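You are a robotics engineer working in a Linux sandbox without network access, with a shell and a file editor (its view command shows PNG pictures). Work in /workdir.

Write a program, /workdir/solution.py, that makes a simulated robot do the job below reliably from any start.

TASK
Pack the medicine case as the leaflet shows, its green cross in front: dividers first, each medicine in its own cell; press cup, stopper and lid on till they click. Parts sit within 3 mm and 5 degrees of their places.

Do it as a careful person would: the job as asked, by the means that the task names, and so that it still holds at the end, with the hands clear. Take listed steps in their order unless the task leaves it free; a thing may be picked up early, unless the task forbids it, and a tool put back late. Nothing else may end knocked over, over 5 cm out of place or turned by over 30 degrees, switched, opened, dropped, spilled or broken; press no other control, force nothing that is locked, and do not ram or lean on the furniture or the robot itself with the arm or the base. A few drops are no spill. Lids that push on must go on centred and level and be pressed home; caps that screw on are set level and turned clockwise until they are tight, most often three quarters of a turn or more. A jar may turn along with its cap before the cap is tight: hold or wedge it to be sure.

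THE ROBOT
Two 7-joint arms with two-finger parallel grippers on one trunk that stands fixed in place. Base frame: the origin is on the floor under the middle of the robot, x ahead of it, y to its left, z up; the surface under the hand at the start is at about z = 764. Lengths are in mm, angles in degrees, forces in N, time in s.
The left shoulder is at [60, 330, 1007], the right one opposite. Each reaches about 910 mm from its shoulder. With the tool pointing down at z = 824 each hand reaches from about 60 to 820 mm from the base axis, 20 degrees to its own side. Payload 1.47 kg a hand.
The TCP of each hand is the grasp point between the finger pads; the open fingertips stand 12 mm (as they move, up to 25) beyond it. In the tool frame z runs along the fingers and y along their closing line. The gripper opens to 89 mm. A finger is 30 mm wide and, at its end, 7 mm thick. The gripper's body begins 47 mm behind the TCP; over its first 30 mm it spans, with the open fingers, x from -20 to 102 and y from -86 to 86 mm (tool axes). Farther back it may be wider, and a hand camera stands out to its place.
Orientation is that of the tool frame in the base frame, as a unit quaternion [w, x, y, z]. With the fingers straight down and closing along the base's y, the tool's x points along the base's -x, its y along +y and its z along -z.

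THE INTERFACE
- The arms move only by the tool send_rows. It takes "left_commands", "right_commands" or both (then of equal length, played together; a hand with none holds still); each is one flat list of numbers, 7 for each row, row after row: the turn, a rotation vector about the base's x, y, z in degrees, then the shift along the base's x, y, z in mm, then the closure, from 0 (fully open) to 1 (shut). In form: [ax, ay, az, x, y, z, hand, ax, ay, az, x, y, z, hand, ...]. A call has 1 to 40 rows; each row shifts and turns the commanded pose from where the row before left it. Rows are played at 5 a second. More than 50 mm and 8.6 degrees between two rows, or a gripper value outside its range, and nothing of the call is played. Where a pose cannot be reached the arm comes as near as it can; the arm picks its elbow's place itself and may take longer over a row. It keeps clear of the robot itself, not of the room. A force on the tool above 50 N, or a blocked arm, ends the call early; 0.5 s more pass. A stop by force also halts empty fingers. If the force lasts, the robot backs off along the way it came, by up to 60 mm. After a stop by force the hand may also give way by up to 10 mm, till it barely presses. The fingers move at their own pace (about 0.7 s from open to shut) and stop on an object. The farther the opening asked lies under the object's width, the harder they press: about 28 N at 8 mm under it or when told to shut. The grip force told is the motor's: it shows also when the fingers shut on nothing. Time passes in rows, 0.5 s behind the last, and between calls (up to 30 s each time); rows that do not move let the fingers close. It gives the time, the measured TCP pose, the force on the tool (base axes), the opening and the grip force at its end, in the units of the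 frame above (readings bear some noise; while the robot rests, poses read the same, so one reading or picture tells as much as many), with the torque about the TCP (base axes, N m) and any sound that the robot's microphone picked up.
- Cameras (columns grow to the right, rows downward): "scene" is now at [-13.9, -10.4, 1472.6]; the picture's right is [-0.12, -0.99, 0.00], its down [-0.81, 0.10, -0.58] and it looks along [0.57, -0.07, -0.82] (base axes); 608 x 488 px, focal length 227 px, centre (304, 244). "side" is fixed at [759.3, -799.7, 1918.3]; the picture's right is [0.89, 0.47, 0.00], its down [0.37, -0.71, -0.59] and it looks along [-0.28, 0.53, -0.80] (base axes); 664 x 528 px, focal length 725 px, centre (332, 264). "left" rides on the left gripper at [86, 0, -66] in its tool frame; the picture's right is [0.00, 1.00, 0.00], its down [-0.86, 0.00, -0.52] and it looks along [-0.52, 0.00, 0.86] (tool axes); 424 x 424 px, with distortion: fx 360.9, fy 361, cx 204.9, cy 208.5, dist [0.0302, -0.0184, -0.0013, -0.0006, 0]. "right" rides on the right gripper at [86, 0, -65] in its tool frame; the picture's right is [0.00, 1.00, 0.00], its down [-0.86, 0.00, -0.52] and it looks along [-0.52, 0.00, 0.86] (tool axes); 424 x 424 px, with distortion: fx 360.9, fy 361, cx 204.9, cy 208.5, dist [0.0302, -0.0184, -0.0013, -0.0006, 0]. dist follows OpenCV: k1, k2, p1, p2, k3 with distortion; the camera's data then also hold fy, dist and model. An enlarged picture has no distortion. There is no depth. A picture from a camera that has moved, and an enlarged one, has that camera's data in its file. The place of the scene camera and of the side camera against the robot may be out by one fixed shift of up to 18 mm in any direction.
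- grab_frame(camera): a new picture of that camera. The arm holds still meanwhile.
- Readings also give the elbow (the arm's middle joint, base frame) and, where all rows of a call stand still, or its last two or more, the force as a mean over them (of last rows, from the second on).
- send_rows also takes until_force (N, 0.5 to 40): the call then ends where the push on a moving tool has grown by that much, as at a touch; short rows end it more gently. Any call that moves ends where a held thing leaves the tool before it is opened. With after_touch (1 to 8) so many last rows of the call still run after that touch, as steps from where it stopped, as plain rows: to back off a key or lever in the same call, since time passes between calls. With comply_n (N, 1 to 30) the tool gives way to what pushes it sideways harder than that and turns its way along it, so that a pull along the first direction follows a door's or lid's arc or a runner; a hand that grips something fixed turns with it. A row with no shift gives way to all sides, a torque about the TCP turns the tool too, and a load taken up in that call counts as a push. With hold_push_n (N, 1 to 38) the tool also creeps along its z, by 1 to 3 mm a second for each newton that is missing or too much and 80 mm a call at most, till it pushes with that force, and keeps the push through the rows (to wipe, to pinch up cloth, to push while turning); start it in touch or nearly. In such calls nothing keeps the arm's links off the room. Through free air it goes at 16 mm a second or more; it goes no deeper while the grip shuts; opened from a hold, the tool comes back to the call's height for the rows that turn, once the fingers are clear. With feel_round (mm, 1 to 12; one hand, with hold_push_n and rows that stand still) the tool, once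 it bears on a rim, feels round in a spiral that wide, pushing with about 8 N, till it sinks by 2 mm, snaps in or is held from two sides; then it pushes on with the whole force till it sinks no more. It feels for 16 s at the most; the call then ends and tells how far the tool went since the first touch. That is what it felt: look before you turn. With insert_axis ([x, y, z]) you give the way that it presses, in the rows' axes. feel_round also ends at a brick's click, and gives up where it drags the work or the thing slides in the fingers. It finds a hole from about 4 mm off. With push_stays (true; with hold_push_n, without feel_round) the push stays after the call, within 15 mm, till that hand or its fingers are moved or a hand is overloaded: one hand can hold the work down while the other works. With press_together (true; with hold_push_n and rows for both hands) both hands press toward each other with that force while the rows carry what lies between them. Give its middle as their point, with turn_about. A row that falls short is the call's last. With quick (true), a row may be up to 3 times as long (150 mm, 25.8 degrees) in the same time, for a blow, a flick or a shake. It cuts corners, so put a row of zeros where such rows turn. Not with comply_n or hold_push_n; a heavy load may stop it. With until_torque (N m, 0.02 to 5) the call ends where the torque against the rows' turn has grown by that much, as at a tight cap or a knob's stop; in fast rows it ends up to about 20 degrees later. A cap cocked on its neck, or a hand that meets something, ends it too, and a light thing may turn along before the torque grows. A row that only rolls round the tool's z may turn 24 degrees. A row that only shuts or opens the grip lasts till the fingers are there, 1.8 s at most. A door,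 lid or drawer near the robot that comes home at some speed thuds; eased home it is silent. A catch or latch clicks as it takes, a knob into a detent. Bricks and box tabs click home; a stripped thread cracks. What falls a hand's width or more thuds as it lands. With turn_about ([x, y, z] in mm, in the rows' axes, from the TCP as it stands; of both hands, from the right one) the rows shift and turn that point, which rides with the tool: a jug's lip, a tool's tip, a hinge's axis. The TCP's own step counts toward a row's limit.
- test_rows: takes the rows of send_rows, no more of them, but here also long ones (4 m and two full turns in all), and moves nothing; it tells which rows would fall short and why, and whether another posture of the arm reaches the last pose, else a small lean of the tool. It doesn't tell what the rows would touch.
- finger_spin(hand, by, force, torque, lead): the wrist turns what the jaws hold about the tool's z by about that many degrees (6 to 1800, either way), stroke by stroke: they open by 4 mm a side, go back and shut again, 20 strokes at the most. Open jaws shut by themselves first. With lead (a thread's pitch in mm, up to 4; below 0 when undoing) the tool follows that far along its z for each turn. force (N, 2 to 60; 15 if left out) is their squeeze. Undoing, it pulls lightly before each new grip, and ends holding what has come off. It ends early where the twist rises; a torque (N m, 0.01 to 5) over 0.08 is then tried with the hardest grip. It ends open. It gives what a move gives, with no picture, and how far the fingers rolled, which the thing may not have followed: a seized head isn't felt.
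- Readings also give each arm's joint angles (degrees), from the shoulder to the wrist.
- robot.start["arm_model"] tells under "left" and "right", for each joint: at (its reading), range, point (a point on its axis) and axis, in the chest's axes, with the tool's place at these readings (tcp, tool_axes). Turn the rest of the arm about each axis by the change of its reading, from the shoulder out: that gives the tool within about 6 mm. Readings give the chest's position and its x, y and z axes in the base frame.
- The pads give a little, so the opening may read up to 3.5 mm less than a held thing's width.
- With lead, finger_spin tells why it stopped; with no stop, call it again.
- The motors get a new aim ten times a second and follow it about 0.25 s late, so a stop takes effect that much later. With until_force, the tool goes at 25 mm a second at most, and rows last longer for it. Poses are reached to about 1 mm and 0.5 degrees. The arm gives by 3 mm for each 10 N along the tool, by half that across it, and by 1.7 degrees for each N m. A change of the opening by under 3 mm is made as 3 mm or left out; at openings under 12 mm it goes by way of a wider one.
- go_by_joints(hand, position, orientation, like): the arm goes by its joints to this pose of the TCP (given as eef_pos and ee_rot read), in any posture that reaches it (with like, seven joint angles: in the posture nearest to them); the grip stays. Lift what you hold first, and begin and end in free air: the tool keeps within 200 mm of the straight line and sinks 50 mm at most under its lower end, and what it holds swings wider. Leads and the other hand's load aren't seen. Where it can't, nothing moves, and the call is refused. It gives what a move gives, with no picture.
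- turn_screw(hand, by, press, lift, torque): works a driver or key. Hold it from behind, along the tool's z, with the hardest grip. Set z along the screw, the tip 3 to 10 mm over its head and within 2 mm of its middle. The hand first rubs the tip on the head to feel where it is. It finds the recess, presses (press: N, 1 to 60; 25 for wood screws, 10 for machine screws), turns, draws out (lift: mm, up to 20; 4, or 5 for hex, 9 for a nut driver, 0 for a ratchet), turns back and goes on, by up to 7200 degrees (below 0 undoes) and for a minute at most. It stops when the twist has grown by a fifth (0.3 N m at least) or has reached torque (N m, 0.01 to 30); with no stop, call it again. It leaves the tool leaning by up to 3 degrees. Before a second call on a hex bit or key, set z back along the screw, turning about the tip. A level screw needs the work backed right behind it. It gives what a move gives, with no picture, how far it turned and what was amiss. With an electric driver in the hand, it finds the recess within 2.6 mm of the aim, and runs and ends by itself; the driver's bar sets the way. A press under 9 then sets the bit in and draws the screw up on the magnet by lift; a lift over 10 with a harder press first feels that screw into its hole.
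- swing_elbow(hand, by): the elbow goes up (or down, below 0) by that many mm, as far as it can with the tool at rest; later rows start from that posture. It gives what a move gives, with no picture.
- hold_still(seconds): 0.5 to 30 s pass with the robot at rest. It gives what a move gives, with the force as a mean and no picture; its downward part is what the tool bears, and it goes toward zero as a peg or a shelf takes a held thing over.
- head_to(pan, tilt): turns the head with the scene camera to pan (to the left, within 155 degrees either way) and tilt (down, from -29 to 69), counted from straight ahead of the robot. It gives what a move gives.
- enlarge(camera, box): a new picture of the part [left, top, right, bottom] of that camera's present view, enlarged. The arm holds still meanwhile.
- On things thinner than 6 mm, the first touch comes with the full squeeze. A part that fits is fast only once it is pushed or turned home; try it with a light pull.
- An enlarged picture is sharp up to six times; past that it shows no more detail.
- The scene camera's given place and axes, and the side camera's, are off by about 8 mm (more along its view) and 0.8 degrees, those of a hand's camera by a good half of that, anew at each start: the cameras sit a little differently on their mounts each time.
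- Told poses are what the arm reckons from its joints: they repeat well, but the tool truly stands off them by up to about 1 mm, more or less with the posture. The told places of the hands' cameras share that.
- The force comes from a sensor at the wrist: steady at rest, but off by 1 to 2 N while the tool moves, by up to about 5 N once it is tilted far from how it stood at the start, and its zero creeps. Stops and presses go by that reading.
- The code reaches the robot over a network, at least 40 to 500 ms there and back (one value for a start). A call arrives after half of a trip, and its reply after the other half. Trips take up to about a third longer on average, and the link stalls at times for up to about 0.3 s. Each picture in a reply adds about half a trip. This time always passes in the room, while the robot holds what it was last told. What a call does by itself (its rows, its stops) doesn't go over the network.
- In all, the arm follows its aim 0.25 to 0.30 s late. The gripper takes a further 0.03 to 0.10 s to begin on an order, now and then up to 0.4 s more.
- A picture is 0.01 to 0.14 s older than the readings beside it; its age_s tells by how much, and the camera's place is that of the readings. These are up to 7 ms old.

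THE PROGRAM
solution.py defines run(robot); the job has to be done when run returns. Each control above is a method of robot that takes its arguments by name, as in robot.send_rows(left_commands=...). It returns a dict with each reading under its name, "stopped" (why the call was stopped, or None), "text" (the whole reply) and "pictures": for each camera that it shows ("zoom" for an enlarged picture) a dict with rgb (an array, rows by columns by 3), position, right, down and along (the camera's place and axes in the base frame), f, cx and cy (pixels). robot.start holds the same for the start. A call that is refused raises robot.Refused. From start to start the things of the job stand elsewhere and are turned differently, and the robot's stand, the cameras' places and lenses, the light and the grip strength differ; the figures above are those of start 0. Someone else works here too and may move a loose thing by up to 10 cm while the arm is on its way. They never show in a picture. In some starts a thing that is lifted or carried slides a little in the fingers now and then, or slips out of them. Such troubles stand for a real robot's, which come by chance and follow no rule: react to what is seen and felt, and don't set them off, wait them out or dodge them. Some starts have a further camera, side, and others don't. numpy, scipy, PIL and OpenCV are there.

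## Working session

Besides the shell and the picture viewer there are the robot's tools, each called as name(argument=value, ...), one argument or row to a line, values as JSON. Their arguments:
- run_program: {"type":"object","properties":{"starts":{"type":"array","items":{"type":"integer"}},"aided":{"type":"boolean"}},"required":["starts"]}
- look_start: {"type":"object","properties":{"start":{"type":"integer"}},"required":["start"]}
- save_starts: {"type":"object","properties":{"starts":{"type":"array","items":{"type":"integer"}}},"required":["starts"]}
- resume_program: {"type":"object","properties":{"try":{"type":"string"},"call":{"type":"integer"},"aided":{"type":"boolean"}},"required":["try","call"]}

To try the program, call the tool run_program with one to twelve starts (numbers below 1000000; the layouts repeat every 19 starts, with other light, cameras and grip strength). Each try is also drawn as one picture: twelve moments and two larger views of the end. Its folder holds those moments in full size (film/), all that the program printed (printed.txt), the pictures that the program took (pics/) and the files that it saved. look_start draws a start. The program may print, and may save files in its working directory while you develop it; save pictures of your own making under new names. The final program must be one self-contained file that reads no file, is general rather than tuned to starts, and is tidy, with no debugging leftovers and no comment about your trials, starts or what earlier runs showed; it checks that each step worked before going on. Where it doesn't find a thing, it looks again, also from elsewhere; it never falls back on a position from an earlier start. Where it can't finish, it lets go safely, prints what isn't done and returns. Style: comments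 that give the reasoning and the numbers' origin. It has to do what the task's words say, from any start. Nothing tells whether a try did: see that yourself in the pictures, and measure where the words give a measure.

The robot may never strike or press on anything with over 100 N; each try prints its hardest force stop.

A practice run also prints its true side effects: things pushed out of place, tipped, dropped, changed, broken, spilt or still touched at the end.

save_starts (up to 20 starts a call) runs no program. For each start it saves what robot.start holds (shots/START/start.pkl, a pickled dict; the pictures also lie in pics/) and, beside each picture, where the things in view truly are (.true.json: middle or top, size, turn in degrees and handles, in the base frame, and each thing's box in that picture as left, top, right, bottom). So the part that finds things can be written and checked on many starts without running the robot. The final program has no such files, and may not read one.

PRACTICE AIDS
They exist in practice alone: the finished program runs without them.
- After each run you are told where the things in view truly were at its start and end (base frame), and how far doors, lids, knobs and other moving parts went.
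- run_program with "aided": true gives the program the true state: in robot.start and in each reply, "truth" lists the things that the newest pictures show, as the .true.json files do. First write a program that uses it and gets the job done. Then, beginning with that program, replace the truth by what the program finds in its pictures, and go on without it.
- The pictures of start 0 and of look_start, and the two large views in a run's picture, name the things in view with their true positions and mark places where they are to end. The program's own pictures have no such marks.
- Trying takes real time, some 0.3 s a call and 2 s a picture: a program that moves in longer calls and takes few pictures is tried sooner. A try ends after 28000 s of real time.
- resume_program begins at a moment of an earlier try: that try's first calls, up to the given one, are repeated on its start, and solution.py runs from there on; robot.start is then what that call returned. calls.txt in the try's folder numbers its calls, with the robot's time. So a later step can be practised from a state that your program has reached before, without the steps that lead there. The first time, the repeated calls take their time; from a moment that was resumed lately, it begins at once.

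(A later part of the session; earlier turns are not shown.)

run_program(
  starts=[38,39,41,42,43,44,45,47,48,50,52,54],
  aided=true,
)

```text
start 38: the program ran to its end; ended at 792 s after 361 calls; force stops 0; side effects: none; picture: runs/015_start38/film.png
truly, at the start (base frame, mm): long divider middle [535.0, 300.0, 789.0], turned -90.0 degrees; short divider middle [370.0, 220.0, 789.0], turned -90.0 degrees; short divider middle [415.0, 220.0, 789.0], turned -90.0 degrees; short divider middle [460.0, 220.0, 789.0], turned -90.0 degrees; cough syrup bottle middle [435.0, -334.0, 809.0], turned 59.0 degrees; gauze roll middle [329.0, -218.0, 803.0], turned 16.0 degrees; tablet tube middle [270.0, -287.0, 782.0], turned -90.0 degrees; plaster carton middle [398.0, -154.0, 804.0], turned -71.0 degrees; eye drop bottle middle [339.0, -108.0, 805.0], turned -80.0 degrees; saline carton middle [503.0, -386.0, 804.0], turned -167.0 degrees; lotion bottle middle [363.0, -475.0, 784.0], turned 180.0 degrees; balm jar middle [429.0, -223.0, 802.0], turned -107.0 degrees; dosing cup middle [736.0, -257.0, 774.0], turned 136.0 degrees; tube stopper middle [552.0, -282.0, 782.0], turned 141.0 degrees; case lid middle [585.0, 10.0, 814.0], turned -90.0 degrees; medicine case middle [430.0, 10.0, 792.0], turned -90.0 degrees
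truly, at the end (base frame, mm): long divider middle [430.0, 9.0, 793.0], turned -90.0 degrees; short divider middle [429.0, 60.0, 793.0], turned 1.0 degrees; short divider middle [429.0, 9.0, 793.0], turned 0.0 degrees; short divider middle [430.0, -42.0, 793.0], turned 0.0 degrees; cough syrup bottle middle [435.0, -334.0, 809.0], turned 59.0 degrees; gauze roll middle [329.0, -218.0, 803.0], turned 16.0 degrees; tablet tube middle [270.0, -287.0, 782.0], turned -90.0 degrees; plaster carton middle [458.0, -67.0, 808.0], turned -89.0 degrees; eye drop bottle middle [339.0, -108.0, 805.0], turned -80.0 degrees; saline carton middle [503.0, -386.0, 804.0], turned -167.0 degrees; lotion bottle middle [363.0, -475.0, 784.0], turned 180.0 degrees; balm jar middle [429.0, -223.0, 802.0], turned -107.0 degrees; dosing cup middle [736.0, -257.0, 774.0], turned 136.0 degrees; tube stopper middle [552.0, -282.0, 782.0], turned 141.0 degrees; case lid middle [585.0, 10.0, 814.0], turned -90.0 degrees
long divider: the long divider does not go in
long divider: the long divider does not go in
tablet tube: there is no clear way for the left arm
tablet tube: there is no clear way for the left arm
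tablet tube: there is no clear way for the left arm
tablet tube: there is no clear way for the left arm
tablet tube: there is no clear way for the left arm
tablet tube: there is no clear way for the left arm
tablet tube: there is no clear way for the left arm
tablet tube: there is no clear way for the left arm
tablet tube: there is no clear way for the left arm
tablet tube: there is no clear way for the left arm
tablet tube: there is no clear way for the left arm
tablet tube: there is no clear way for the left arm
Stopped: the tablet tube could not be packed. Not done: tablet tube, gauze, syrup, stopper, cup, balm, lotion, saline, eye drops, lid
wall 1761 s, cpu 166 s, 361 calls, 120 pictures

start 39: the program ran to its end; ended at 750 s after 338 calls; force stops 0; side effects: none; picture: runs/015_start39/film.png
truly, at the start (base frame, mm): long divider middle [585.0, 200.0, 789.0], turned -90.0 degrees; short divider middle [420.0, 120.0, 789.0], turned -90.0 degrees; short divider middle [465.0, 120.0, 789.0], turned -90.0 degrees; short divider middle [510.0, 120.0, 789.0], turned -90.0 degrees; cough syrup bottle middle [501.0, -508.0, 809.0], turned 83.0 degrees; gauze roll middle [376.0, -309.0, 803.0], turned 67.0 degrees; tablet tube middle [374.0, -184.0, 801.0], turned 54.0 degrees; plaster carton middle [380.0, -505.0, 804.0], turned -43.0 degrees; eye drop bottle middle [654.0, -492.0, 805.0], turned 142.0 degrees; saline carton middle [356.0, -385.0, 801.0], turned 63.0 degrees; lotion bottle middle [531.0, -431.0, 810.0], turned 2.0 degrees; balm jar middle [538.0, -245.0, 802.0], turned 8.0 degrees; dosing cup middle [601.0, -294.0, 782.0], turned 26.0 degrees; tube stopper middle [708.0, -242.0, 779.0], turned -36.0 degrees; case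 lid middle [635.0, -90.0, 814.0], turned -90.0 degrees; medicine case middle [480.0, -90.0, 792.0], turned -90.0 degrees
truly, at the end (base frame, mm): long divider middle [479.0, -89.0, 793.0], turned -90.0 degrees; short divider middle [479.0, -89.0, 793.0], turned -1.0 degrees; short divider middle [479.0, -39.0, 793.0], turned -1.0 degrees; short divider middle [479.0, -140.0, 793.0], turned 0.0 degrees; cough syrup bottle middle [501.0, -508.0, 809.0], turned 83.0 degrees; gauze roll middle [376.0, -309.0, 803.0], turned 67.0 degrees; tablet tube middle [506.0, -114.0, 805.0], turned 86.0 degrees; plaster carton middle [506.0, -164.0, 808.0], turned 89.0 degrees; eye drop bottle middle [654.0, -492.0, 805.0], turned 142.0 degrees; saline carton middle [356.0, -385.0, 801.0], turned 64.0 degrees; lotion bottle middle [531.0, -431.0, 810.0], turned 2.0 degrees; balm jar middle [538.0, -245.0, 802.0], turned 8.0 degrees; dosing cup middle [601.0, -294.0, 782.0], turned 26.0 degrees; tube stopper middle [708.0, -242.0, 779.0], turned -37.0 degrees; case lid middle [635.0, -90.0, 814.0], turned -90.0 degrees
truly, parts that move: right tool box catch turns from 0 (shut) to 100 (open) degrees: 0 at the start, 0 to 0 on the way, 0 at the end
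short divider 3: the short divider 3 does not go in
gauze: there is no way to take the gauze
gauze: there is no way to take the gauze
gauze: there is no way to take the gauze
gauze: there is no way to take the gauze
gauze: there is no way to take the gauze
gauze: there is no way to take the gauze
gauze: there is no way to take the gauze
gauze: there is no way to take the gauze
gauze: there is no way to take the gauze
gauze: there is no way to take the gauze
gauze: there is no way to take the gauze
gauze: there is no way to take the gauze
Stopped: the gauze could not be packed. Not done: gauze, syrup, stopper, cup, balm, lotion, saline, eye drops, lid
wall 1765 s, cpu 183 s, 338 calls, 117 pictures

start 41: the program ran to its end; ended at 446 s after 155 calls; force stops 0; side effects: none; picture: runs/015_start41/film.png
truly, at the start (base frame, mm): long divider middle [685.0, 400.0, 789.0], turned -90.0 degrees; short divider middle [520.0, 320.0, 789.0], turned -90.0 degrees; short divider middle [565.0, 320.0, 789.0], turned -90.0 degrees; short divider middle [610.0, 320.0, 789.0], turned -90.0 degrees; cough syrup bottle middle [655.0, -183.0, 809.0], turned 166.0 degrees; gauze roll middle [479.0, -193.0, 803.0], turned -82.0 degrees; tablet tube middle [486.0, -22.0, 801.0], turned 127.0 degrees; plaster carton middle [500.0, -270.0, 804.0], turned 123.0 degrees; eye drop bottle middle [718.0, -295.0, 805.0], turned -169.0 degrees; saline carton middle [608.0, -278.0, 804.0], turned 42.0 degrees; lotion bottle middle [562.0, -146.0, 810.0], turned -16.0 degrees; balm jar middle [568.0, -61.0, 802.0], turned 0.0 degrees; dosing cup middle [796.0, -168.0, 782.0], turned 17.0 degrees; tube stopper middle [692.0, -92.0, 782.0], turned 166.0 degrees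; case lid middle [735.0, 110.0, 814.0], turned -90.0 degrees; medicine case middle [580.0, 110.0, 792.0], turned -90.0 degrees
truly, at the end (base frame, mm): long divider middle [580.0, 111.0, 793.0], turned 90.0 degrees; short divider middle [536.0, 320.0, 785.0], turned -89.0 degrees; short divider middle [565.0, 320.0, 789.0], turned -90.0 degrees; short divider middle [610.0, 320.0, 789.0], turned -90.0 degrees; cough syrup bottle middle [655.0, -183.0, 809.0], turned 166.0 degrees; gauze roll middle [479.0, -193.0, 803.0], turned -82.0 degrees; tablet tube middle [486.0, -22.0, 801.0], turned 127.0 degrees; plaster carton middle [500.0, -270.0, 804.0], turned 123.0 degrees; eye drop bottle middle [718.0, -295.0, 805.0], turned -169.0 degrees; saline carton middle [608.0, -278.0, 804.0], turned 42.0 degrees; lotion bottle middle [562.0, -146.0, 810.0], turned -16.0 degrees; balm jar middle [568.0, -61.0, 802.0], turned 0.0 degrees; dosing cup middle [796.0, -168.0, 782.0], turned 17.0 degrees; tube stopper middle [692.0, -92.0, 782.0], turned 166.0 degrees; case lid middle [735.0, 110.0, 814.0], turned -90.0 degrees; yellow t-shirt middle [562.0, -700.0, 786.0], its own corners (two of the hem, then the upper outer ends) [[511.0, -723.0, 767.0], [566.0, -694.0, 766.0], [594.0, -762.0, 765.0], [518.0, -585.0, 765.0]], the middle of its top edge [607.0, -665.0, 766.0], 22% lying open
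short divider 1: the left arm stopped: stopped in row 4 (left hand): the held thing left the tool; the commanded pose is now the measured one
short divider 1: there is no way to take the short divider 1
short divider 1: there is no way to take the short divider 1
short divider 1: there is no way to take the short divider 1
short divider 1: there is no way to take the short divider 1
short divider 1: there is no way to take the short divider 1
short divider 1: there is no way to take the short divider 1
short divider 1: there is no way to take the short divider 1
short divider 1: there is no way to take the short divider 1
short divider 1: there is no way to take the short divider 1
short divider 1: there is no way to take the short divider 1
short divider 1: there is no way to take the short divider 1
Stopped: the short divider 1 could not be packed. Not done: short divider 1, short divider 2, short divider 3, plasters, tablet tube, gauze, syrup, stopper, cup, balm, lotion, saline, eye drops, lid
wall 1091 s, cpu 202 s, 155 calls, 54 pictures

start 42: the program ran to its end; ended at 1267 s after 581 calls; force stops 0; side effects: none; picture: runs/015_start42/film.png
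truly, at the start (base frame, mm): long divider middle [635.0, 350.0, 789.0], turned -90.0 degrees; short divider middle [470.0, 270.0, 789.0], turned -90.0 degrees; short divider middle [515.0, 270.0, 789.0], turned -90.0 degrees; short divider middle [560.0, 270.0, 789.0], turned -90.0 degrees; cough syrup bottle middle [484.0, -88.0, 809.0], turned 46.0 degrees; gauze roll middle [614.0, -178.0, 803.0], turned -145.0 degrees; tablet tube middle [428.0, -283.0, 801.0], turned 115.0 degrees; plaster carton middle [438.0, -171.0, 804.0], turned -92.0 degrees; eye drop bottle middle [495.0, -245.0, 805.0], turned -90.0 degrees; saline carton middle [559.0, -113.0, 804.0], turned -4.0 degrees; lotion bottle middle [557.0, -264.0, 810.0], turned -65.0 degrees; balm jar middle [495.0, -175.0, 802.0], turned -90.0 degrees; dosing cup middle [686.0, -217.0, 782.0], turned 52.0 degrees; tube stopper middle [688.0, -286.0, 782.0], turned -91.0 degrees; case lid middle [685.0, 60.0, 814.0], turned -90.0 degrees; medicine case middle [530.0, 60.0, 792.0], turned -90.0 degrees
truly, at the end (base frame, mm): long divider middle [531.0, 59.0, 793.0], turned 90.0 degrees; short divider middle [531.0, 59.0, 793.0], turned 0.0 degrees; short divider middle [531.0, 9.0, 793.0], turned 0.0 degrees; short divider middle [531.0, 110.0, 793.0], turned 1.0 degrees; cough syrup bottle middle [484.0, -88.0, 809.0], turned 46.0 degrees; gauze roll middle [614.0, -178.0, 803.0], turned -145.0 degrees; tablet tube middle [501.0, -315.0, 801.0], turned -114.0 degrees; plaster carton middle [559.0, -16.0, 808.0], turned -88.0 degrees; eye drop bottle middle [495.0, -245.0, 805.0], turned -90.0 degrees; saline carton middle [559.0, -113.0, 804.0], turned -4.0 degrees; lotion bottle middle [557.0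, -264.0, 810.0], turned -65.0 degrees; balm jar middle [495.0, -175.0, 802.0], turned -90.0 degrees; dosing cup middle [686.0, -217.0, 782.0], turned 52.0 degrees; tube stopper middle [688.0, -286.0, 782.0], turned -91.0 degrees; case lid middle [686.0, 60.0, 814.0], turned -90.0 degrees
truly, parts that move: right tool box catch turns from 0 (shut) to 100 (open) degrees: 0 at the start, 0 to 0 on the way, 0 at the end
short divider 3: the short divider 3 does not go in
tablet tube: the right arm stopped: row 18 (row 18: joint 6 at its end (1 is at the shoulder); short by 5.0 mm and 5.0 degrees)
tablet tube: the right arm stopped: row 13 (row 13: joint 1, 6 at its end (1 is at the shoulder); short by 24.0 mm and 4.0 degrees)
tablet tube: the right arm stopped: row 12 (row 12: joint 1, 6 at its end (1 is at the shoulder); short by 17.0 mm and 3.0 degrees)
tablet tube: the right arm stopped: row 12 (row 12: joint 1, 6 at its end (1 is at the shoulder); short by 18.0 mm and 3.0 degrees)
tablet tube: the right arm stopped: row 12 (row 12: joint 1, 6 at its end (1 is at the shoulder); short by 18.0 mm and 3.0 degrees)
tablet tube: the right arm stopped: row 12 (row 12: joint 1, 6 at its end (1 is at the shoulder); short by 18.0 mm and 3.0 degrees)
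tablet tube: the right arm stopped: row 12 (row 12: joint 1, 6 at its end (1 is at the shoulder); short by 17.0 mm and 3.0 degrees)
tablet tube: the right arm stopped: row 12 (row 12: joint 1, 6 at its end (1 is at the shoulder); short by 16.0 mm and 3.0 degrees)
tablet tube: the right arm stopped: row 12 (row 12: joint 1, 6 at its end (1 is at the shoulder); short by 18.0 mm and 3.0 degrees)
tablet tube: the right arm stopped: row 12 (row 12: joint 1, 6 at its end (1 is at the shoulder); short by 18.0 mm and 3.0 degrees)
tablet tube: the right arm stopped: row 12 (row 12: joint 1, 6 at its end (1 is at the shoulder); short by 16.0 mm and 3.0 degrees)
Stopped: the tablet tube could not be packed. Not done: tablet tube, gauze, syrup, stopper, cup, balm, lotion, saline, eye drops, lid
wall 2645 s, cpu 127 s, 581 calls, 121 pictures

start 43: the program ran to its end; ended at 1585 s after 845 calls; force stops 0; side effects: none; picture: runs/015_start43/film.png
truly, at the start (base frame, mm): long divider middle [535.0, 200.0, 789.0], turned -90.0 degrees; short divider middle [370.0, 120.0, 789.0], turned -90.0 degrees; short divider middle [415.0, 120.0, 789.0], turned -90.0 degrees; short divider middle [460.0, 120.0, 789.0], turned -90.0 degrees; cough syrup bottle middle [448.0, -507.0, 809.0], turned 171.0 degrees; gauze roll middle [333.0, -382.0, 803.0], turned 43.0 degrees; tablet tube middle [485.0, -395.0, 801.0], turned -90.0 degrees; plaster carton middle [308.0, -213.0, 802.0], turned -117.0 degrees; eye drop bottle middle [357.0, -443.0, 805.0], turned -69.0 degrees; saline carton middle [424.0, -254.0, 804.0], turned -176.0 degrees; lotion bottle middle [348.0, -575.0, 784.0], turned 3.0 degrees; balm jar middle [334.0, -276.0, 802.0], turned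 -113.0 degrees; dosing cup middle [552.0, -348.0, 782.0], turned 1.0 degrees; tube stopper middle [657.0, -383.0, 780.0], turned -80.0 degrees; case lid middle [585.0, -90.0, 814.0], turned -90.0 degrees; medicine case middle [430.0, -90.0, 792.0], turned -90.0 degrees
truly, at the end (base frame, mm): long divider middle [424.0, -89.0, 793.0], turned -89.0 degrees; short divider middle [424.0, -89.0, 793.0], turned 1.0 degrees; short divider middle [424.0, -140.0, 793.0], turned 1.0 degrees; short divider middle [423.0, -39.0, 793.0], turned 1.0 degrees; cough syrup bottle middle [447.0, -507.0, 809.0], turned 172.0 degrees; gauze roll middle [494.0, -266.0, 803.0], turned 92.0 degrees; tablet tube middle [451.0, -114.0, 805.0], turned -14.0 degrees; plaster carton middle [450.0, -165.0, 808.0], turned -89.0 degrees; eye drop bottle middle [355.0, -444.0, 805.0], turned -69.0 degrees; saline carton middle [420.0, -254.0, 804.0], turned -176.0 degrees; lotion bottle middle [348.0, -575.0, 784.0], turned 3.0 degrees; balm jar middle [330.0, -277.0, 802.0], turned -113.0 degrees; dosing cup middle [549.0, -347.0, 782.0], turned 2.0 degrees; tube stopper middle [656.0, -382.0, 779.0], turned -79.0 degrees; case lid middle [579.0, -88.0, 814.0], turned -89.0 degrees
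truly, parts that move: right tool box catch turns from 0 (shut) to 100 (open) degrees: 0 at the start, 0 to 0 on the way, 0 at the end
short divider 1: the left arm stopped: stopped in row 4 (left hand): the held thing left the tool; the commanded pose is now the measured one
short divider 1: the fingers did not get hold of the short divider 1
short divider 3: the short divider 3 does not go in
short divider 3: the short divider 3 does not go in
gauze: the gauze does not go in
gauze: the gauze does not go in
gauze: the gauze does not go in
gauze: the gauze does not go in
gauze: the gauze does not go in
gauze: the gauze does not go in
gauze: the gauze does not go in
gauze: the gauze does not go in
Stopped: the gauze could not be packed. Not done: gauze, syrup, stopper, cup, balm, lotion, saline, eye drops, lid
wall 3692 s, cpu 368 s, 845 calls, 283 pictures

start 44: the program ran to its end; ended at 887 s after 476 calls; force stops 0; side effects: none; picture: runs/015_start44/film.png
truly, at the start (base frame, mm): long divider middle [685.0, 350.0, 789.0], turned -90.0 degrees; short divider middle [520.0, 270.0, 789.0], turned -90.0 degrees; short divider middle [565.0, 270.0, 789.0], turned -90.0 degrees; short divider middle [610.0, 270.0, 789.0], turned -90.0 degrees; cough syrup bottle middle [574.0, -159.0, 809.0], turned 105.0 degrees; gauze roll middle [488.0, -289.0, 803.0], turned -172.0 degrees; tablet tube middle [605.0, -251.0, 801.0], turned 80.0 degrees; plaster carton middle [668.0, -115.0, 804.0], turned -113.0 degrees; eye drop bottle middle [481.0, -204.0, 805.0], turned 59.0 degrees; saline carton middle [458.0, -54.0, 802.0], turned 140.0 degrees; lotion bottle middle [549.0, -418.0, 784.0], turned -178.0 degrees; balm jar middle [649.0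, -181.0, 802.0], turned 147.0 degrees; dosing cup middle [761.0, -204.0, 782.0], turned -8.0 degrees; tube stopper middle [772.0, -100.0, 782.0], turned -165.0 degrees; case lid middle [735.0, 60.0, 814.0], turned -90.0 degrees; yellow t-shirt middle [562.0, -750.0, 786.0], its own corners (two of the hem, then the upper outer ends) [[511.0, -773.0, 767.0], [566.0, -744.0, 766.0], [594.0, -812.0, 765.0], [518.0, -635.0, 765.0]], the middle of its top edge [607.0, -715.0, 766.0], 22% lying open
truly, at the end (base frame, mm): long divider middle [579.0, 58.0, 793.0], turned 90.0 degrees; short divider middle [579.0, 58.0, 793.0], turned 0.0 degrees; short divider middle [579.0, 8.0, 793.0], turned 0.0 degrees; short divider middle [579.0, 109.0, 793.0], turned 0.0 degrees; cough syrup bottle middle [574.0, -159.0, 809.0], turned 105.0 degrees; gauze roll middle [488.0, -289.0, 803.0], turned -172.0 degrees; tablet tube middle [683.0, -115.0, 801.0], turned 134.0 degrees; plaster carton middle [607.0, -17.0, 808.0], turned -91.0 degrees; eye drop bottle middle [481.0, -204.0, 805.0], turned 59.0 degrees; saline carton middle [457.0, -54.0, 802.0], turned 141.0 degrees; lotion bottle middle [549.0, -418.0, 784.0], turned -178.0 degrees; balm jar middle [649.0, -181.0, 802.0], turned 147.0 degrees; dosing cup middle [761.0, -204.0, 782.0], turned -8.0 degrees; tube stopper middle [772.0, -100.0, 782.0], turned -165.0 degrees; case lid middle [734.0, 60.0, 814.0], turned -90.0 degrees
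tablet tube: the right arm stopped: row 16 (row 16: joint 1 at its end (1 is at the shoulder); short by 12.0 mm and 2.0 degrees)
tablet tube: the right arm stopped: row 10 (row 10: joint 1 at its end (1 is at the shoulder); short by 4.0 mm and 1.0 degrees)
tablet tube: the right arm stopped: row 10 (row 10: joint 1 at its end (1 is at the shoulder); short by 6.0 mm and 1.0 degrees)
tablet tube: the right arm stopped: row 11 (row 11: joint 1 at its end (1 is at the shoulder); short by 19.0 mm and 4.0 degrees)
tablet tube: the right arm stopped: row 10 (row 10: joint 1 at its end (1 is at the shoulder); short by 7.0 mm and 2.0 degrees)
tablet tube: the right arm stopped: row 11 (row 11: joint 1 at its end (1 is at the shoulder); short by 22.0 mm and 5.0 degrees)
tablet tube: the right arm stopped: row 11 (row 11: joint 1 at its end (1 is at the shoulder); short by 17.0 mm and 4.0 degrees)
tablet tube: the right arm stopped: row 11 (row 11: joint 1 at its end (1 is at the shoulder); short by 18.0 mm and 4.0 degrees)
tablet tube: the right arm stopped: row 11 (row 11: joint 1 at its end (1 is at the shoulder); short by 23.0 mm and 4.0 degrees)
tablet tube: the right arm stopped: row 11 (row 11: joint 1 at its end (1 is at the shoulder); short by 22.0 mm and 4.0 degrees)
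tablet tube: the right arm stopped: row 10 (row 10: joint 1 at its end (1 is at the shoulder); short by 5.0 mm and 1.0 degrees)
tablet tube: the right arm stopped: row 10 (row 10: joint 1 at its end (1 is at the shoulder); short by 4.0 mm and 1.0 degrees)
Stopped: the tablet tube could not be packed. Not done: tablet tube, gauze, syrup, stopper, cup, balm, lotion, saline, eye drops, lid
wall 2022 s, cpu 96 s, 476 calls, 110 pictures

start 45: the program ran to its end; ended at 1503 s after 935 calls; force stops 0; side effects: none; picture: runs/015_start45/film.png
truly, at the start (base frame, mm): long divider middle [585.0, 350.0, 789.0], turned -90.0 degrees; short divider middle [420.0, 270.0, 789.0], turned -90.0 degrees; short divider middle [465.0, 270.0, 789.0], turned -90.0 degrees; short divider middle [510.0, 270.0, 789.0], turned -90.0 degrees; cough syrup bottle middle [558.0, -319.0, 809.0], turned 67.0 degrees; gauze roll middle [386.0, -36.0, 803.0], turned -79.0 degrees; tablet tube middle [469.0, -357.0, 801.0], turned -143.0 degrees; plaster carton middle [388.0, -261.0, 804.0], turned -110.0 degrees; eye drop bottle middle [515.0, -125.0, 805.0], turned -169.0 degrees; saline carton middle [545.0, -240.0, 804.0], turned -168.0 degrees; lotion bottle middle [381.0, -114.0, 810.0], turned 30.0 degrees; balm jar middle [458.0, -279.0, 802.0], turned 82.0 degrees; dosing cup middle [706.0, -204.0, 780.0], turned -58.0 degrees; tube stopper middle [697.0, -115.0, 782.0], turned 45.0 degrees; case lid middle [635.0, 60.0, 814.0], turned -90.0 degrees; medicine case middle [480.0, 60.0, 792.0], turned -90.0 degrees
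truly, at the end (base frame, mm): long divider middle [479.0, 63.0, 793.0], turned 90.0 degrees; short divider middle [479.0, 12.0, 793.0], turned 0.0 degrees; short divider middle [479.0, 62.0, 793.0], turned 0.0 degrees; short divider middle [479.0, 113.0, 793.0], turned 0.0 degrees; cough syrup bottle middle [507.0, 139.0, 813.0], turned 171.0 degrees; gauze roll middle [505.0, 87.0, 807.0], turned -49.0 degrees; tablet tube middle [505.0, 37.0, 805.0], turned -85.0 degrees; plaster carton middle [480.0, -212.0, 804.0], turned -89.0 degrees; eye drop bottle middle [453.0, 139.0, 809.0], turned -153.0 degrees; saline carton middle [451.0, 88.0, 808.0], turned -90.0 degrees; lotion bottle middle [453.0, 37.0, 814.0], turned 45.0 degrees; balm jar middle [453.0, -15.0, 806.0], turned 96.0 degrees; dosing cup middle [507.0, 139.0, 843.0], turned 44.0 degrees; tube stopper middle [505.0, 37.0, 836.0], turned 105.0 degrees; case lid middle [634.0, 61.0, 814.0], turned -90.0 degrees; yellow t-shirt middle [462.0, -750.0, 786.0], its own corners (two of the hem, then the upper outer ends) [[411.0, -773.0, 767.0], [466.0, -744.0, 766.0], [494.0, -812.0, 765.0], [418.0, -635.0, 765.0]], the middle of its top edge [507.0, -715.0, 766.0], 22% lying open
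truly, parts that move: right tool box catch turns from 0 (shut) to 100 (open) degrees: 0 at the start, 0 to 0 on the way, 0 at the end
short divider 2: the short divider 2 does not go in
short divider 2: the short divider 2 does not go in
short divider 3: the short divider 3 does not go in
short divider 3: the short divider 3 does not go in
Stopped: the plasters could not be packed. Not done: plasters, balm, lid
wall 3427 s, cpu 210 s, 935 calls, 291 pictures

start 47: the program ran to its end; ended at 988 s after 535 calls; force stops 0; side effects: none; picture: runs/015_start47/film.png
truly, at the start (base frame, mm): long divider middle [585.0, 250.0, 789.0], turned -90.0 degrees; short divider middle [420.0, 170.0, 789.0], turned -90.0 degrees; short divider middle [465.0, 170.0, 789.0], turned -90.0 degrees; short divider middle [510.0, 170.0, 789.0], turned -90.0 degrees; cough syrup bottle middle [397.0, -527.0, 784.0], turned -2.0 degrees; gauze roll middle [516.0, -190.0, 803.0], turned -135.0 degrees; tablet tube middle [447.0, -236.0, 801.0], turned 114.0 degrees; plaster carton middle [471.0, -312.0, 804.0], turned -13.0 degrees; eye drop bottle middle [465.0, -425.0, 805.0], turned -114.0 degrees; saline carton middle [382.0, -154.0, 804.0], turned -161.0 degrees; lotion bottle middle [374.0, -351.0, 810.0], turned -112.0 degrees; balm jar middle [382.0, -240.0, 802.0], turned 111.0 degrees; dosing cup middle [609.0, -372.0, 782.0], turned -72.0 degrees; tube stopper middle [745.0, -327.0, 774.0], turned -46.0 degrees; case lid middle [635.0, -40.0, 814.0], turned -90.0 degrees; medicine case middle [480.0, -40.0, 792.0], turned -90.0 degrees
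truly, at the end (base frame, mm): long divider middle [480.0, -41.0, 793.0], turned -90.0 degrees; short divider middle [480.0, -41.0, 793.0], turned 0.0 degrees; short divider middle [480.0, 10.0, 793.0], turned 0.0 degrees; short divider middle [480.0, -92.0, 793.0], turned 0.0 degrees; cough syrup bottle middle [507.0, 36.0, 813.0], turned 108.0 degrees; gauze roll middle [506.0, -17.0, 807.0], turned -90.0 degrees; tablet tube middle [505.0, -65.0, 805.0], turned 166.0 degrees; plaster carton middle [508.0, -115.0, 808.0], turned 91.0 degrees; eye drop bottle middle [465.0, -425.0, 805.0], turned -114.0 degrees; saline carton middle [382.0, -154.0, 804.0], turned -161.0 degrees; lotion bottle middle [374.0, -351.0, 810.0], turned -112.0 degrees; balm jar middle [382.0, -240.0, 802.0], turned 111.0 degrees; dosing cup middle [507.0, 36.0, 843.0], turned -18.0 degrees; tube stopper middle [505.0, -65.0, 836.0], turned 20.0 degrees; case lid middle [635.0, -40.0, 814.0], turned -90.0 degrees
syrup: there is no clear way for the right arm
syrup: there is no clear way for the right arm
syrup: there is no clear way for the right arm
syrup: there is no clear way for the right arm
syrup: there is no clear way for the right arm
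syrup: there is no clear way for the right arm
syrup: there is no clear way for the right arm
syrup: there is no clear way for the right arm
syrup: the right arm stopped: stopped in row 9 (right hand): the held thing left the tool; the commanded pose is now the measured one
Stopped: the syrup could not be packed. Not done: syrup, balm, lotion, saline, eye drops, lid
wall 2168 s, cpu 159 s, 535 calls, 153 pictures

start 48: the program ran to its end; ended at 779 s after 312 calls; force stops 0; side effects: none; picture: runs/015_start48/film.png
truly, at the start (base frame, mm): long divider middle [535.0, 200.0, 789.0], turned -90.0 degrees; short divider middle [370.0, 120.0, 789.0], turned -90.0 degrees; short divider middle [415.0, 120.0, 789.0], turned -90.0 degrees; short divider middle [460.0, 120.0, 789.0], turned -90.0 degrees; cough syrup bottle middle [352.0, -273.0, 809.0], turned -52.0 degrees; gauze roll middle [337.0, -207.0, 803.0], turned -16.0 degrees; tablet tube middle [338.0, -439.0, 801.0], turned 69.0 degrees; plaster carton middle [499.0, -317.0, 804.0], turned -21.0 degrees; eye drop bottle middle [403.0, -564.0, 781.0], turned -2.0 degrees; saline carton middle [453.0, -239.0, 804.0], turned 122.0 degrees; lotion bottle middle [621.0, -493.0, 810.0], turned 27.0 degrees; balm jar middle [372.0, -346.0, 802.0], turned -38.0 degrees; dosing cup middle [685.0, -370.0, 774.0], turned -117.0 degrees; tube stopper middle [535.0, -240.0, 782.0], turned -46.0 degrees; case lid middle [585.0, -90.0, 814.0], turned -90.0 degrees; medicine case middle [430.0, -90.0, 792.0], turned -90.0 degrees
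truly, at the end (base frame, mm): long divider middle [425.0, -90.0, 793.0], turned -89.0 degrees; short divider middle [364.0, 119.0, 789.0], turned -90.0 degrees; short divider middle [409.0, 120.0, 789.0], turned -90.0 degrees; short divider middle [426.0, -140.0, 793.0], turned 1.0 degrees; cough syrup bottle middle [349.0, -274.0, 809.0], turned -51.0 degrees; gauze roll middle [333.0, -208.0, 803.0], turned -16.0 degrees; tablet tube middle [337.0, -440.0, 801.0], turned 70.0 degrees; plaster carton middle [464.0, -315.0, 804.0], turned -90.0 degrees; eye drop bottle middle [403.0, -564.0, 781.0], turned -2.0 degrees; saline carton middle [465.0, -415.0, 804.0], turned 91.0 degrees; lotion bottle middle [620.0, -491.0, 810.0], turned 28.0 degrees; balm jar middle [370.0, -347.0, 802.0], turned -37.0 degrees; dosing cup middle [685.0, -370.0, 774.0], turned -117.0 degrees; tube stopper middle [567.0, -314.0, 782.0], turned -90.0 degrees; case lid middle [581.0, -89.0, 814.0], turned -90.0 degrees
short divider 1: the left arm stopped: stopped in row 4 (left hand): the held thing left the tool; the commanded pose is now the measured one
short divider 1: the short divider 1 has slid too far in the fingers
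short divider 2: there is no way to take the short divider 2
short divider 2: there is no way to take the short divider 2
short divider 2: there is no way to take the short divider 2
short divider 2: there is no way to take the short divider 2
short divider 2: there is no way to take the short divider 2
short divider 2: there is no way to take the short divider 2
short divider 2: there is no way to take the short divider 2
short divider 2: there is no way to take the short divider 2
short divider 2: there is no way to take the short divider 2
Stopped: the short divider 2 could not be packed. Not done: short divider 2, short divider 3, plasters, tablet tube, gauze, syrup, stopper, cup, balm, lotion, saline, eye drops, lid
wall 1765 s, cpu 260 s, 312 calls, 97 pictures

start 50: the program ran to its end; ended at 1997 s after 914 calls; force stops 0; side effects: none; picture: runs/015_start50/film.png
truly, at the start (base frame, mm): long divider middle [685.0, 200.0, 789.0], turned -90.0 degrees; short divider middle [520.0, 120.0, 789.0], turned -90.0 degrees; short divider middle [565.0, 120.0, 789.0], turned -90.0 degrees; short divider middle [610.0, 120.0, 789.0], turned -90.0 degrees; cough syrup bottle middle [477.0, -460.0, 809.0], turned 12.0 degrees; gauze roll middle [493.0, -381.0, 803.0], turned -1.0 degrees; tablet tube middle [635.0, -395.0, 801.0], turned -90.0 degrees; plaster carton middle [483.0, -184.0, 804.0], turned -179.0 degrees; eye drop bottle middle [621.0, -467.0, 805.0], turned 40.0 degrees; saline carton middle [652.0, -331.0, 804.0], turned -180.0 degrees; lotion bottle middle [597.0, -265.0, 810.0], turned 175.0 degrees; balm jar middle [487.0, -276.0, 802.0], turned 175.0 degrees; dosing cup middle [786.0, -212.0, 782.0], turned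 151.0 degrees; tube stopper middle [689.0, -261.0, 782.0], turned -115.0 degrees; case lid middle [738.0, -65.0, 814.0], turned -96.0 degrees; medicine case middle [580.0, -90.0, 792.0], turned -90.0 degrees
truly, at the end (base frame, mm): long divider middle [577.0, -90.0, 793.0], turned -90.0 degrees; short divider middle [577.0, -91.0, 793.0], turned 0.0 degrees; short divider middle [577.0, -141.0, 793.0], turned 0.0 degrees; short divider middle [577.0, -40.0, 793.0], turned 0.0 degrees; cough syrup bottle middle [604.0, -14.0, 813.0], turned 92.0 degrees; gauze roll middle [603.0, -66.0, 807.0], turned 58.0 degrees; tablet tube middle [605.0, -117.0, 805.0], turned -60.0 degrees; plaster carton middle [605.0, -167.0, 808.0], turned 90.0 degrees; eye drop bottle middle [620.0, -468.0, 805.0], turned 41.0 degrees; saline carton middle [651.0, -331.0, 804.0], turned -179.0 degrees; lotion bottle middle [595.0, -266.0, 810.0], turned 175.0 degrees; balm jar middle [485.0, -277.0, 802.0], turned 175.0 degrees; dosing cup middle [683.0, -215.0, 782.0], turned 120.0 degrees; tube stopper middle [605.0, -117.0, 836.0], turned -40.0 degrees; case lid middle [736.0, -65.0, 814.0], turned -96.0 degrees
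truly, parts that move: right tool box catch turns from 0 (shut) to 100 (open) degrees: 0 at the start, 0 to 0 on the way, 0 at the end
short divider 3: the short divider 3 does not go in
short divider 3: the short divider 3 does not go in
gauze: the fingers did not get hold of the gauze
tablet tube: there is no way to take the tablet tube
tablet tube: the tablet tube could not be measured
tablet tube: there is no way to take the tablet tube
tablet tube: the tablet tube could not be measured
tablet tube: there is no way to take the tablet tube
tablet tube: the tablet tube could not be measured
tablet tube: the tablet tube could not be measured
tablet tube: there is no way to take the tablet tube
tablet tube: the tablet tube could not be measured
tablet tube: the tablet tube could not be measured
Stopped: the tablet tube could not be packed. Not done: tablet tube, cup, balm, lotion, saline, eye drops, lid
wall 3826 s, cpu 240 s, 914 calls, 330 pictures

start 52: the program ran to its end; ended at 2143 s after 991 calls; force stops 0; side effects: none; picture: runs/015_start52/film.png
truly, at the start (base frame, mm): long divider middle [685.0, 250.0, 789.0], turned -90.0 degrees; short divider middle [520.0, 170.0, 789.0], turned -90.0 degrees; short divider middle [565.0, 170.0, 789.0], turned -90.0 degrees; short divider middle [610.0, 170.0, 789.0], turned -90.0 degrees; cough syrup bottle middle [476.0, -283.0, 809.0], turned 140.0 degrees; gauze roll middle [562.0, -179.0, 803.0], turned -110.0 degrees; tablet tube middle [591.0, -419.0, 801.0], turned 121.0 degrees; plaster carton middle [552.0, -238.0, 804.0], turned 80.0 degrees; eye drop bottle middle [424.0, -352.0, 781.0], turned 86.0 degrees; saline carton middle [453.0, -130.0, 801.0], turned -97.0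 degrees; lotion bottle middle [472.0, -436.0, 810.0], turned -106.0 degrees; balm jar middle [549.0, -347.0, 802.0], turned 60.0 degrees; dosing cup middle [808.0, -290.0, 779.0], turned -132.0 degrees; tube stopper middle [765.0, -190.0, 782.0], turned 21.0 degrees; case lid middle [735.0, -40.0, 814.0], turned -90.0 degrees; medicine case middle [580.0, -40.0, 792.0], turned -90.0 degrees
truly, at the end (base frame, mm): long divider middle [579.0, -40.0, 793.0], turned -90.0 degrees; short divider middle [579.0, -91.0, 793.0], turned 0.0 degrees; short divider middle [579.0, -40.0, 793.0], turned 0.0 degrees; short divider middle [579.0, 10.0, 793.0], turned 0.0 degrees; cough syrup bottle middle [606.0, 36.0, 813.0], turned 139.0 degrees; gauze roll middle [605.0, -16.0, 807.0], turned -125.0 degrees; tablet tube middle [605.0, -65.0, 805.0], turned -153.0 degrees; plaster carton middle [606.0, -115.0, 808.0], turned 91.0 degrees; eye drop bottle middle [552.0, 36.0, 809.0], turned -51.0 degrees; saline carton middle [552.0, -15.0, 808.0], turned 91.0 degrees; lotion bottle middle [552.0, -66.0, 814.0], turned -61.0 degrees; balm jar middle [552.0, -117.0, 806.0], turned 74.0 degrees; dosing cup middle [606.0, 36.0, 843.0], turned -104.0 degrees; tube stopper middle [605.0, -65.0, 836.0], turned 36.0 degrees; case lid middle [579.0, -40.0, 847.0], turned -90.0 degrees
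short divider 1: the short divider 1 does not go in
syrup: the syrup does not go in
saline: the right arm stopped: stopped in row 4 (right hand): the held thing left the tool; the commanded pose is now the measured one
saline: the saline is not where it was
saline: the right arm stopped: stopped in row 4 (right hand): the held thing left the tool; the commanded pose is now the measured one
eye drops: the right arm stopped: stopped in row 5 (right hand): the held thing left the tool; the commanded pose is now the measured one
The case is packed and shut.
wall 4327 s, cpu 211 s, 991 calls, 305 pictures

start 54: the program ran to its end; ended at 953 s after 518 calls; force stops 0; side effects: none; picture: runs/015_start54/film.png
truly, at the start (base frame, mm): long divider middle [735.0, 300.0, 789.0], turned -90.0 degrees; short divider middle [570.0, 220.0, 789.0], turned -90.0 degrees; short divider middle [615.0, 220.0, 789.0], turned -90.0 degrees; short divider middle [660.0, 220.0, 789.0], turned -90.0 degrees; cough syrup bottle middle [605.0, -310.0, 809.0], turned -128.0 degrees; gauze roll middle [628.0, -164.0, 803.0], turned 86.0 degrees; tablet tube middle [526.0, -261.0, 801.0], turned -135.0 degrees; plaster carton middle [685.0, -225.0, 804.0], turned 0.0 degrees; eye drop bottle middle [607.0, -247.0, 805.0], turned 110.0 degrees; saline carton middle [685.0, -155.0, 804.0], turned 0.0 degrees; lotion bottle middle [564.0, -473.0, 784.0], turned -3.0 degrees; balm jar middle [539.0, -193.0, 802.0], turned -54.0 degrees; dosing cup middle [828.0, -151.0, 782.0], turned 164.0 degrees; tube stopper middle [748.0, -263.0, 782.0], turned 100.0 degrees; case lid middle [785.0, 10.0, 814.0], turned -90.0 degrees; yellow t-shirt middle [612.0, -800.0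, 786.0], its own corners (two of the hem, then the upper outer ends) [[561.0, -823.0, 767.0], [616.0, -794.0, 766.0], [644.0, -862.0, 765.0], [568.0, -685.0, 765.0]], the middle of its top edge [657.0, -765.0, 766.0], 22% lying open
truly, at the end (base frame, mm): long divider middle [628.0, 10.0, 793.0], turned -90.0 degrees; short divider middle [628.0, 10.0, 793.0], turned 0.0 degrees; short divider middle [628.0, -41.0, 793.0], turned 0.0 degrees; short divider middle [628.0, 61.0, 793.0], turned 0.0 degrees; cough syrup bottle middle [653.0, 85.0, 813.0], turned -82.0 degrees; gauze roll middle [654.0, 35.0, 807.0], turned 131.0 degrees; tablet tube middle [655.0, -15.0, 805.0], turned -90.0 degrees; plaster carton middle [655.0, -64.0, 808.0], turned 90.0 degrees; eye drop bottle middle [601.0, 87.0, 809.0], turned 158.0 degrees; saline carton middle [600.0, 36.0, 808.0], turned -90.0 degrees; lotion bottle middle [601.0, -15.0, 814.0], turned -168.0 degrees; balm jar middle [601.0, -66.0, 806.0], turned -53.0 degrees; dosing cup middle [653.0, 85.0, 843.0], turned -165.0 degrees; tube stopper middle [655.0, -15.0, 836.0], turned 172.0 degrees; case lid middle [627.0, 10.0, 847.0], turned -90.0 degrees
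truly, parts that move: right tool box catch turns from 0 (shut) to 100 (open) degrees: 0 at the start, 0 to 0 on the way, 0 at the end
The case is packed and shut.
wall 2172 s, cpu 120 s, 518 calls, 164 pictures
```

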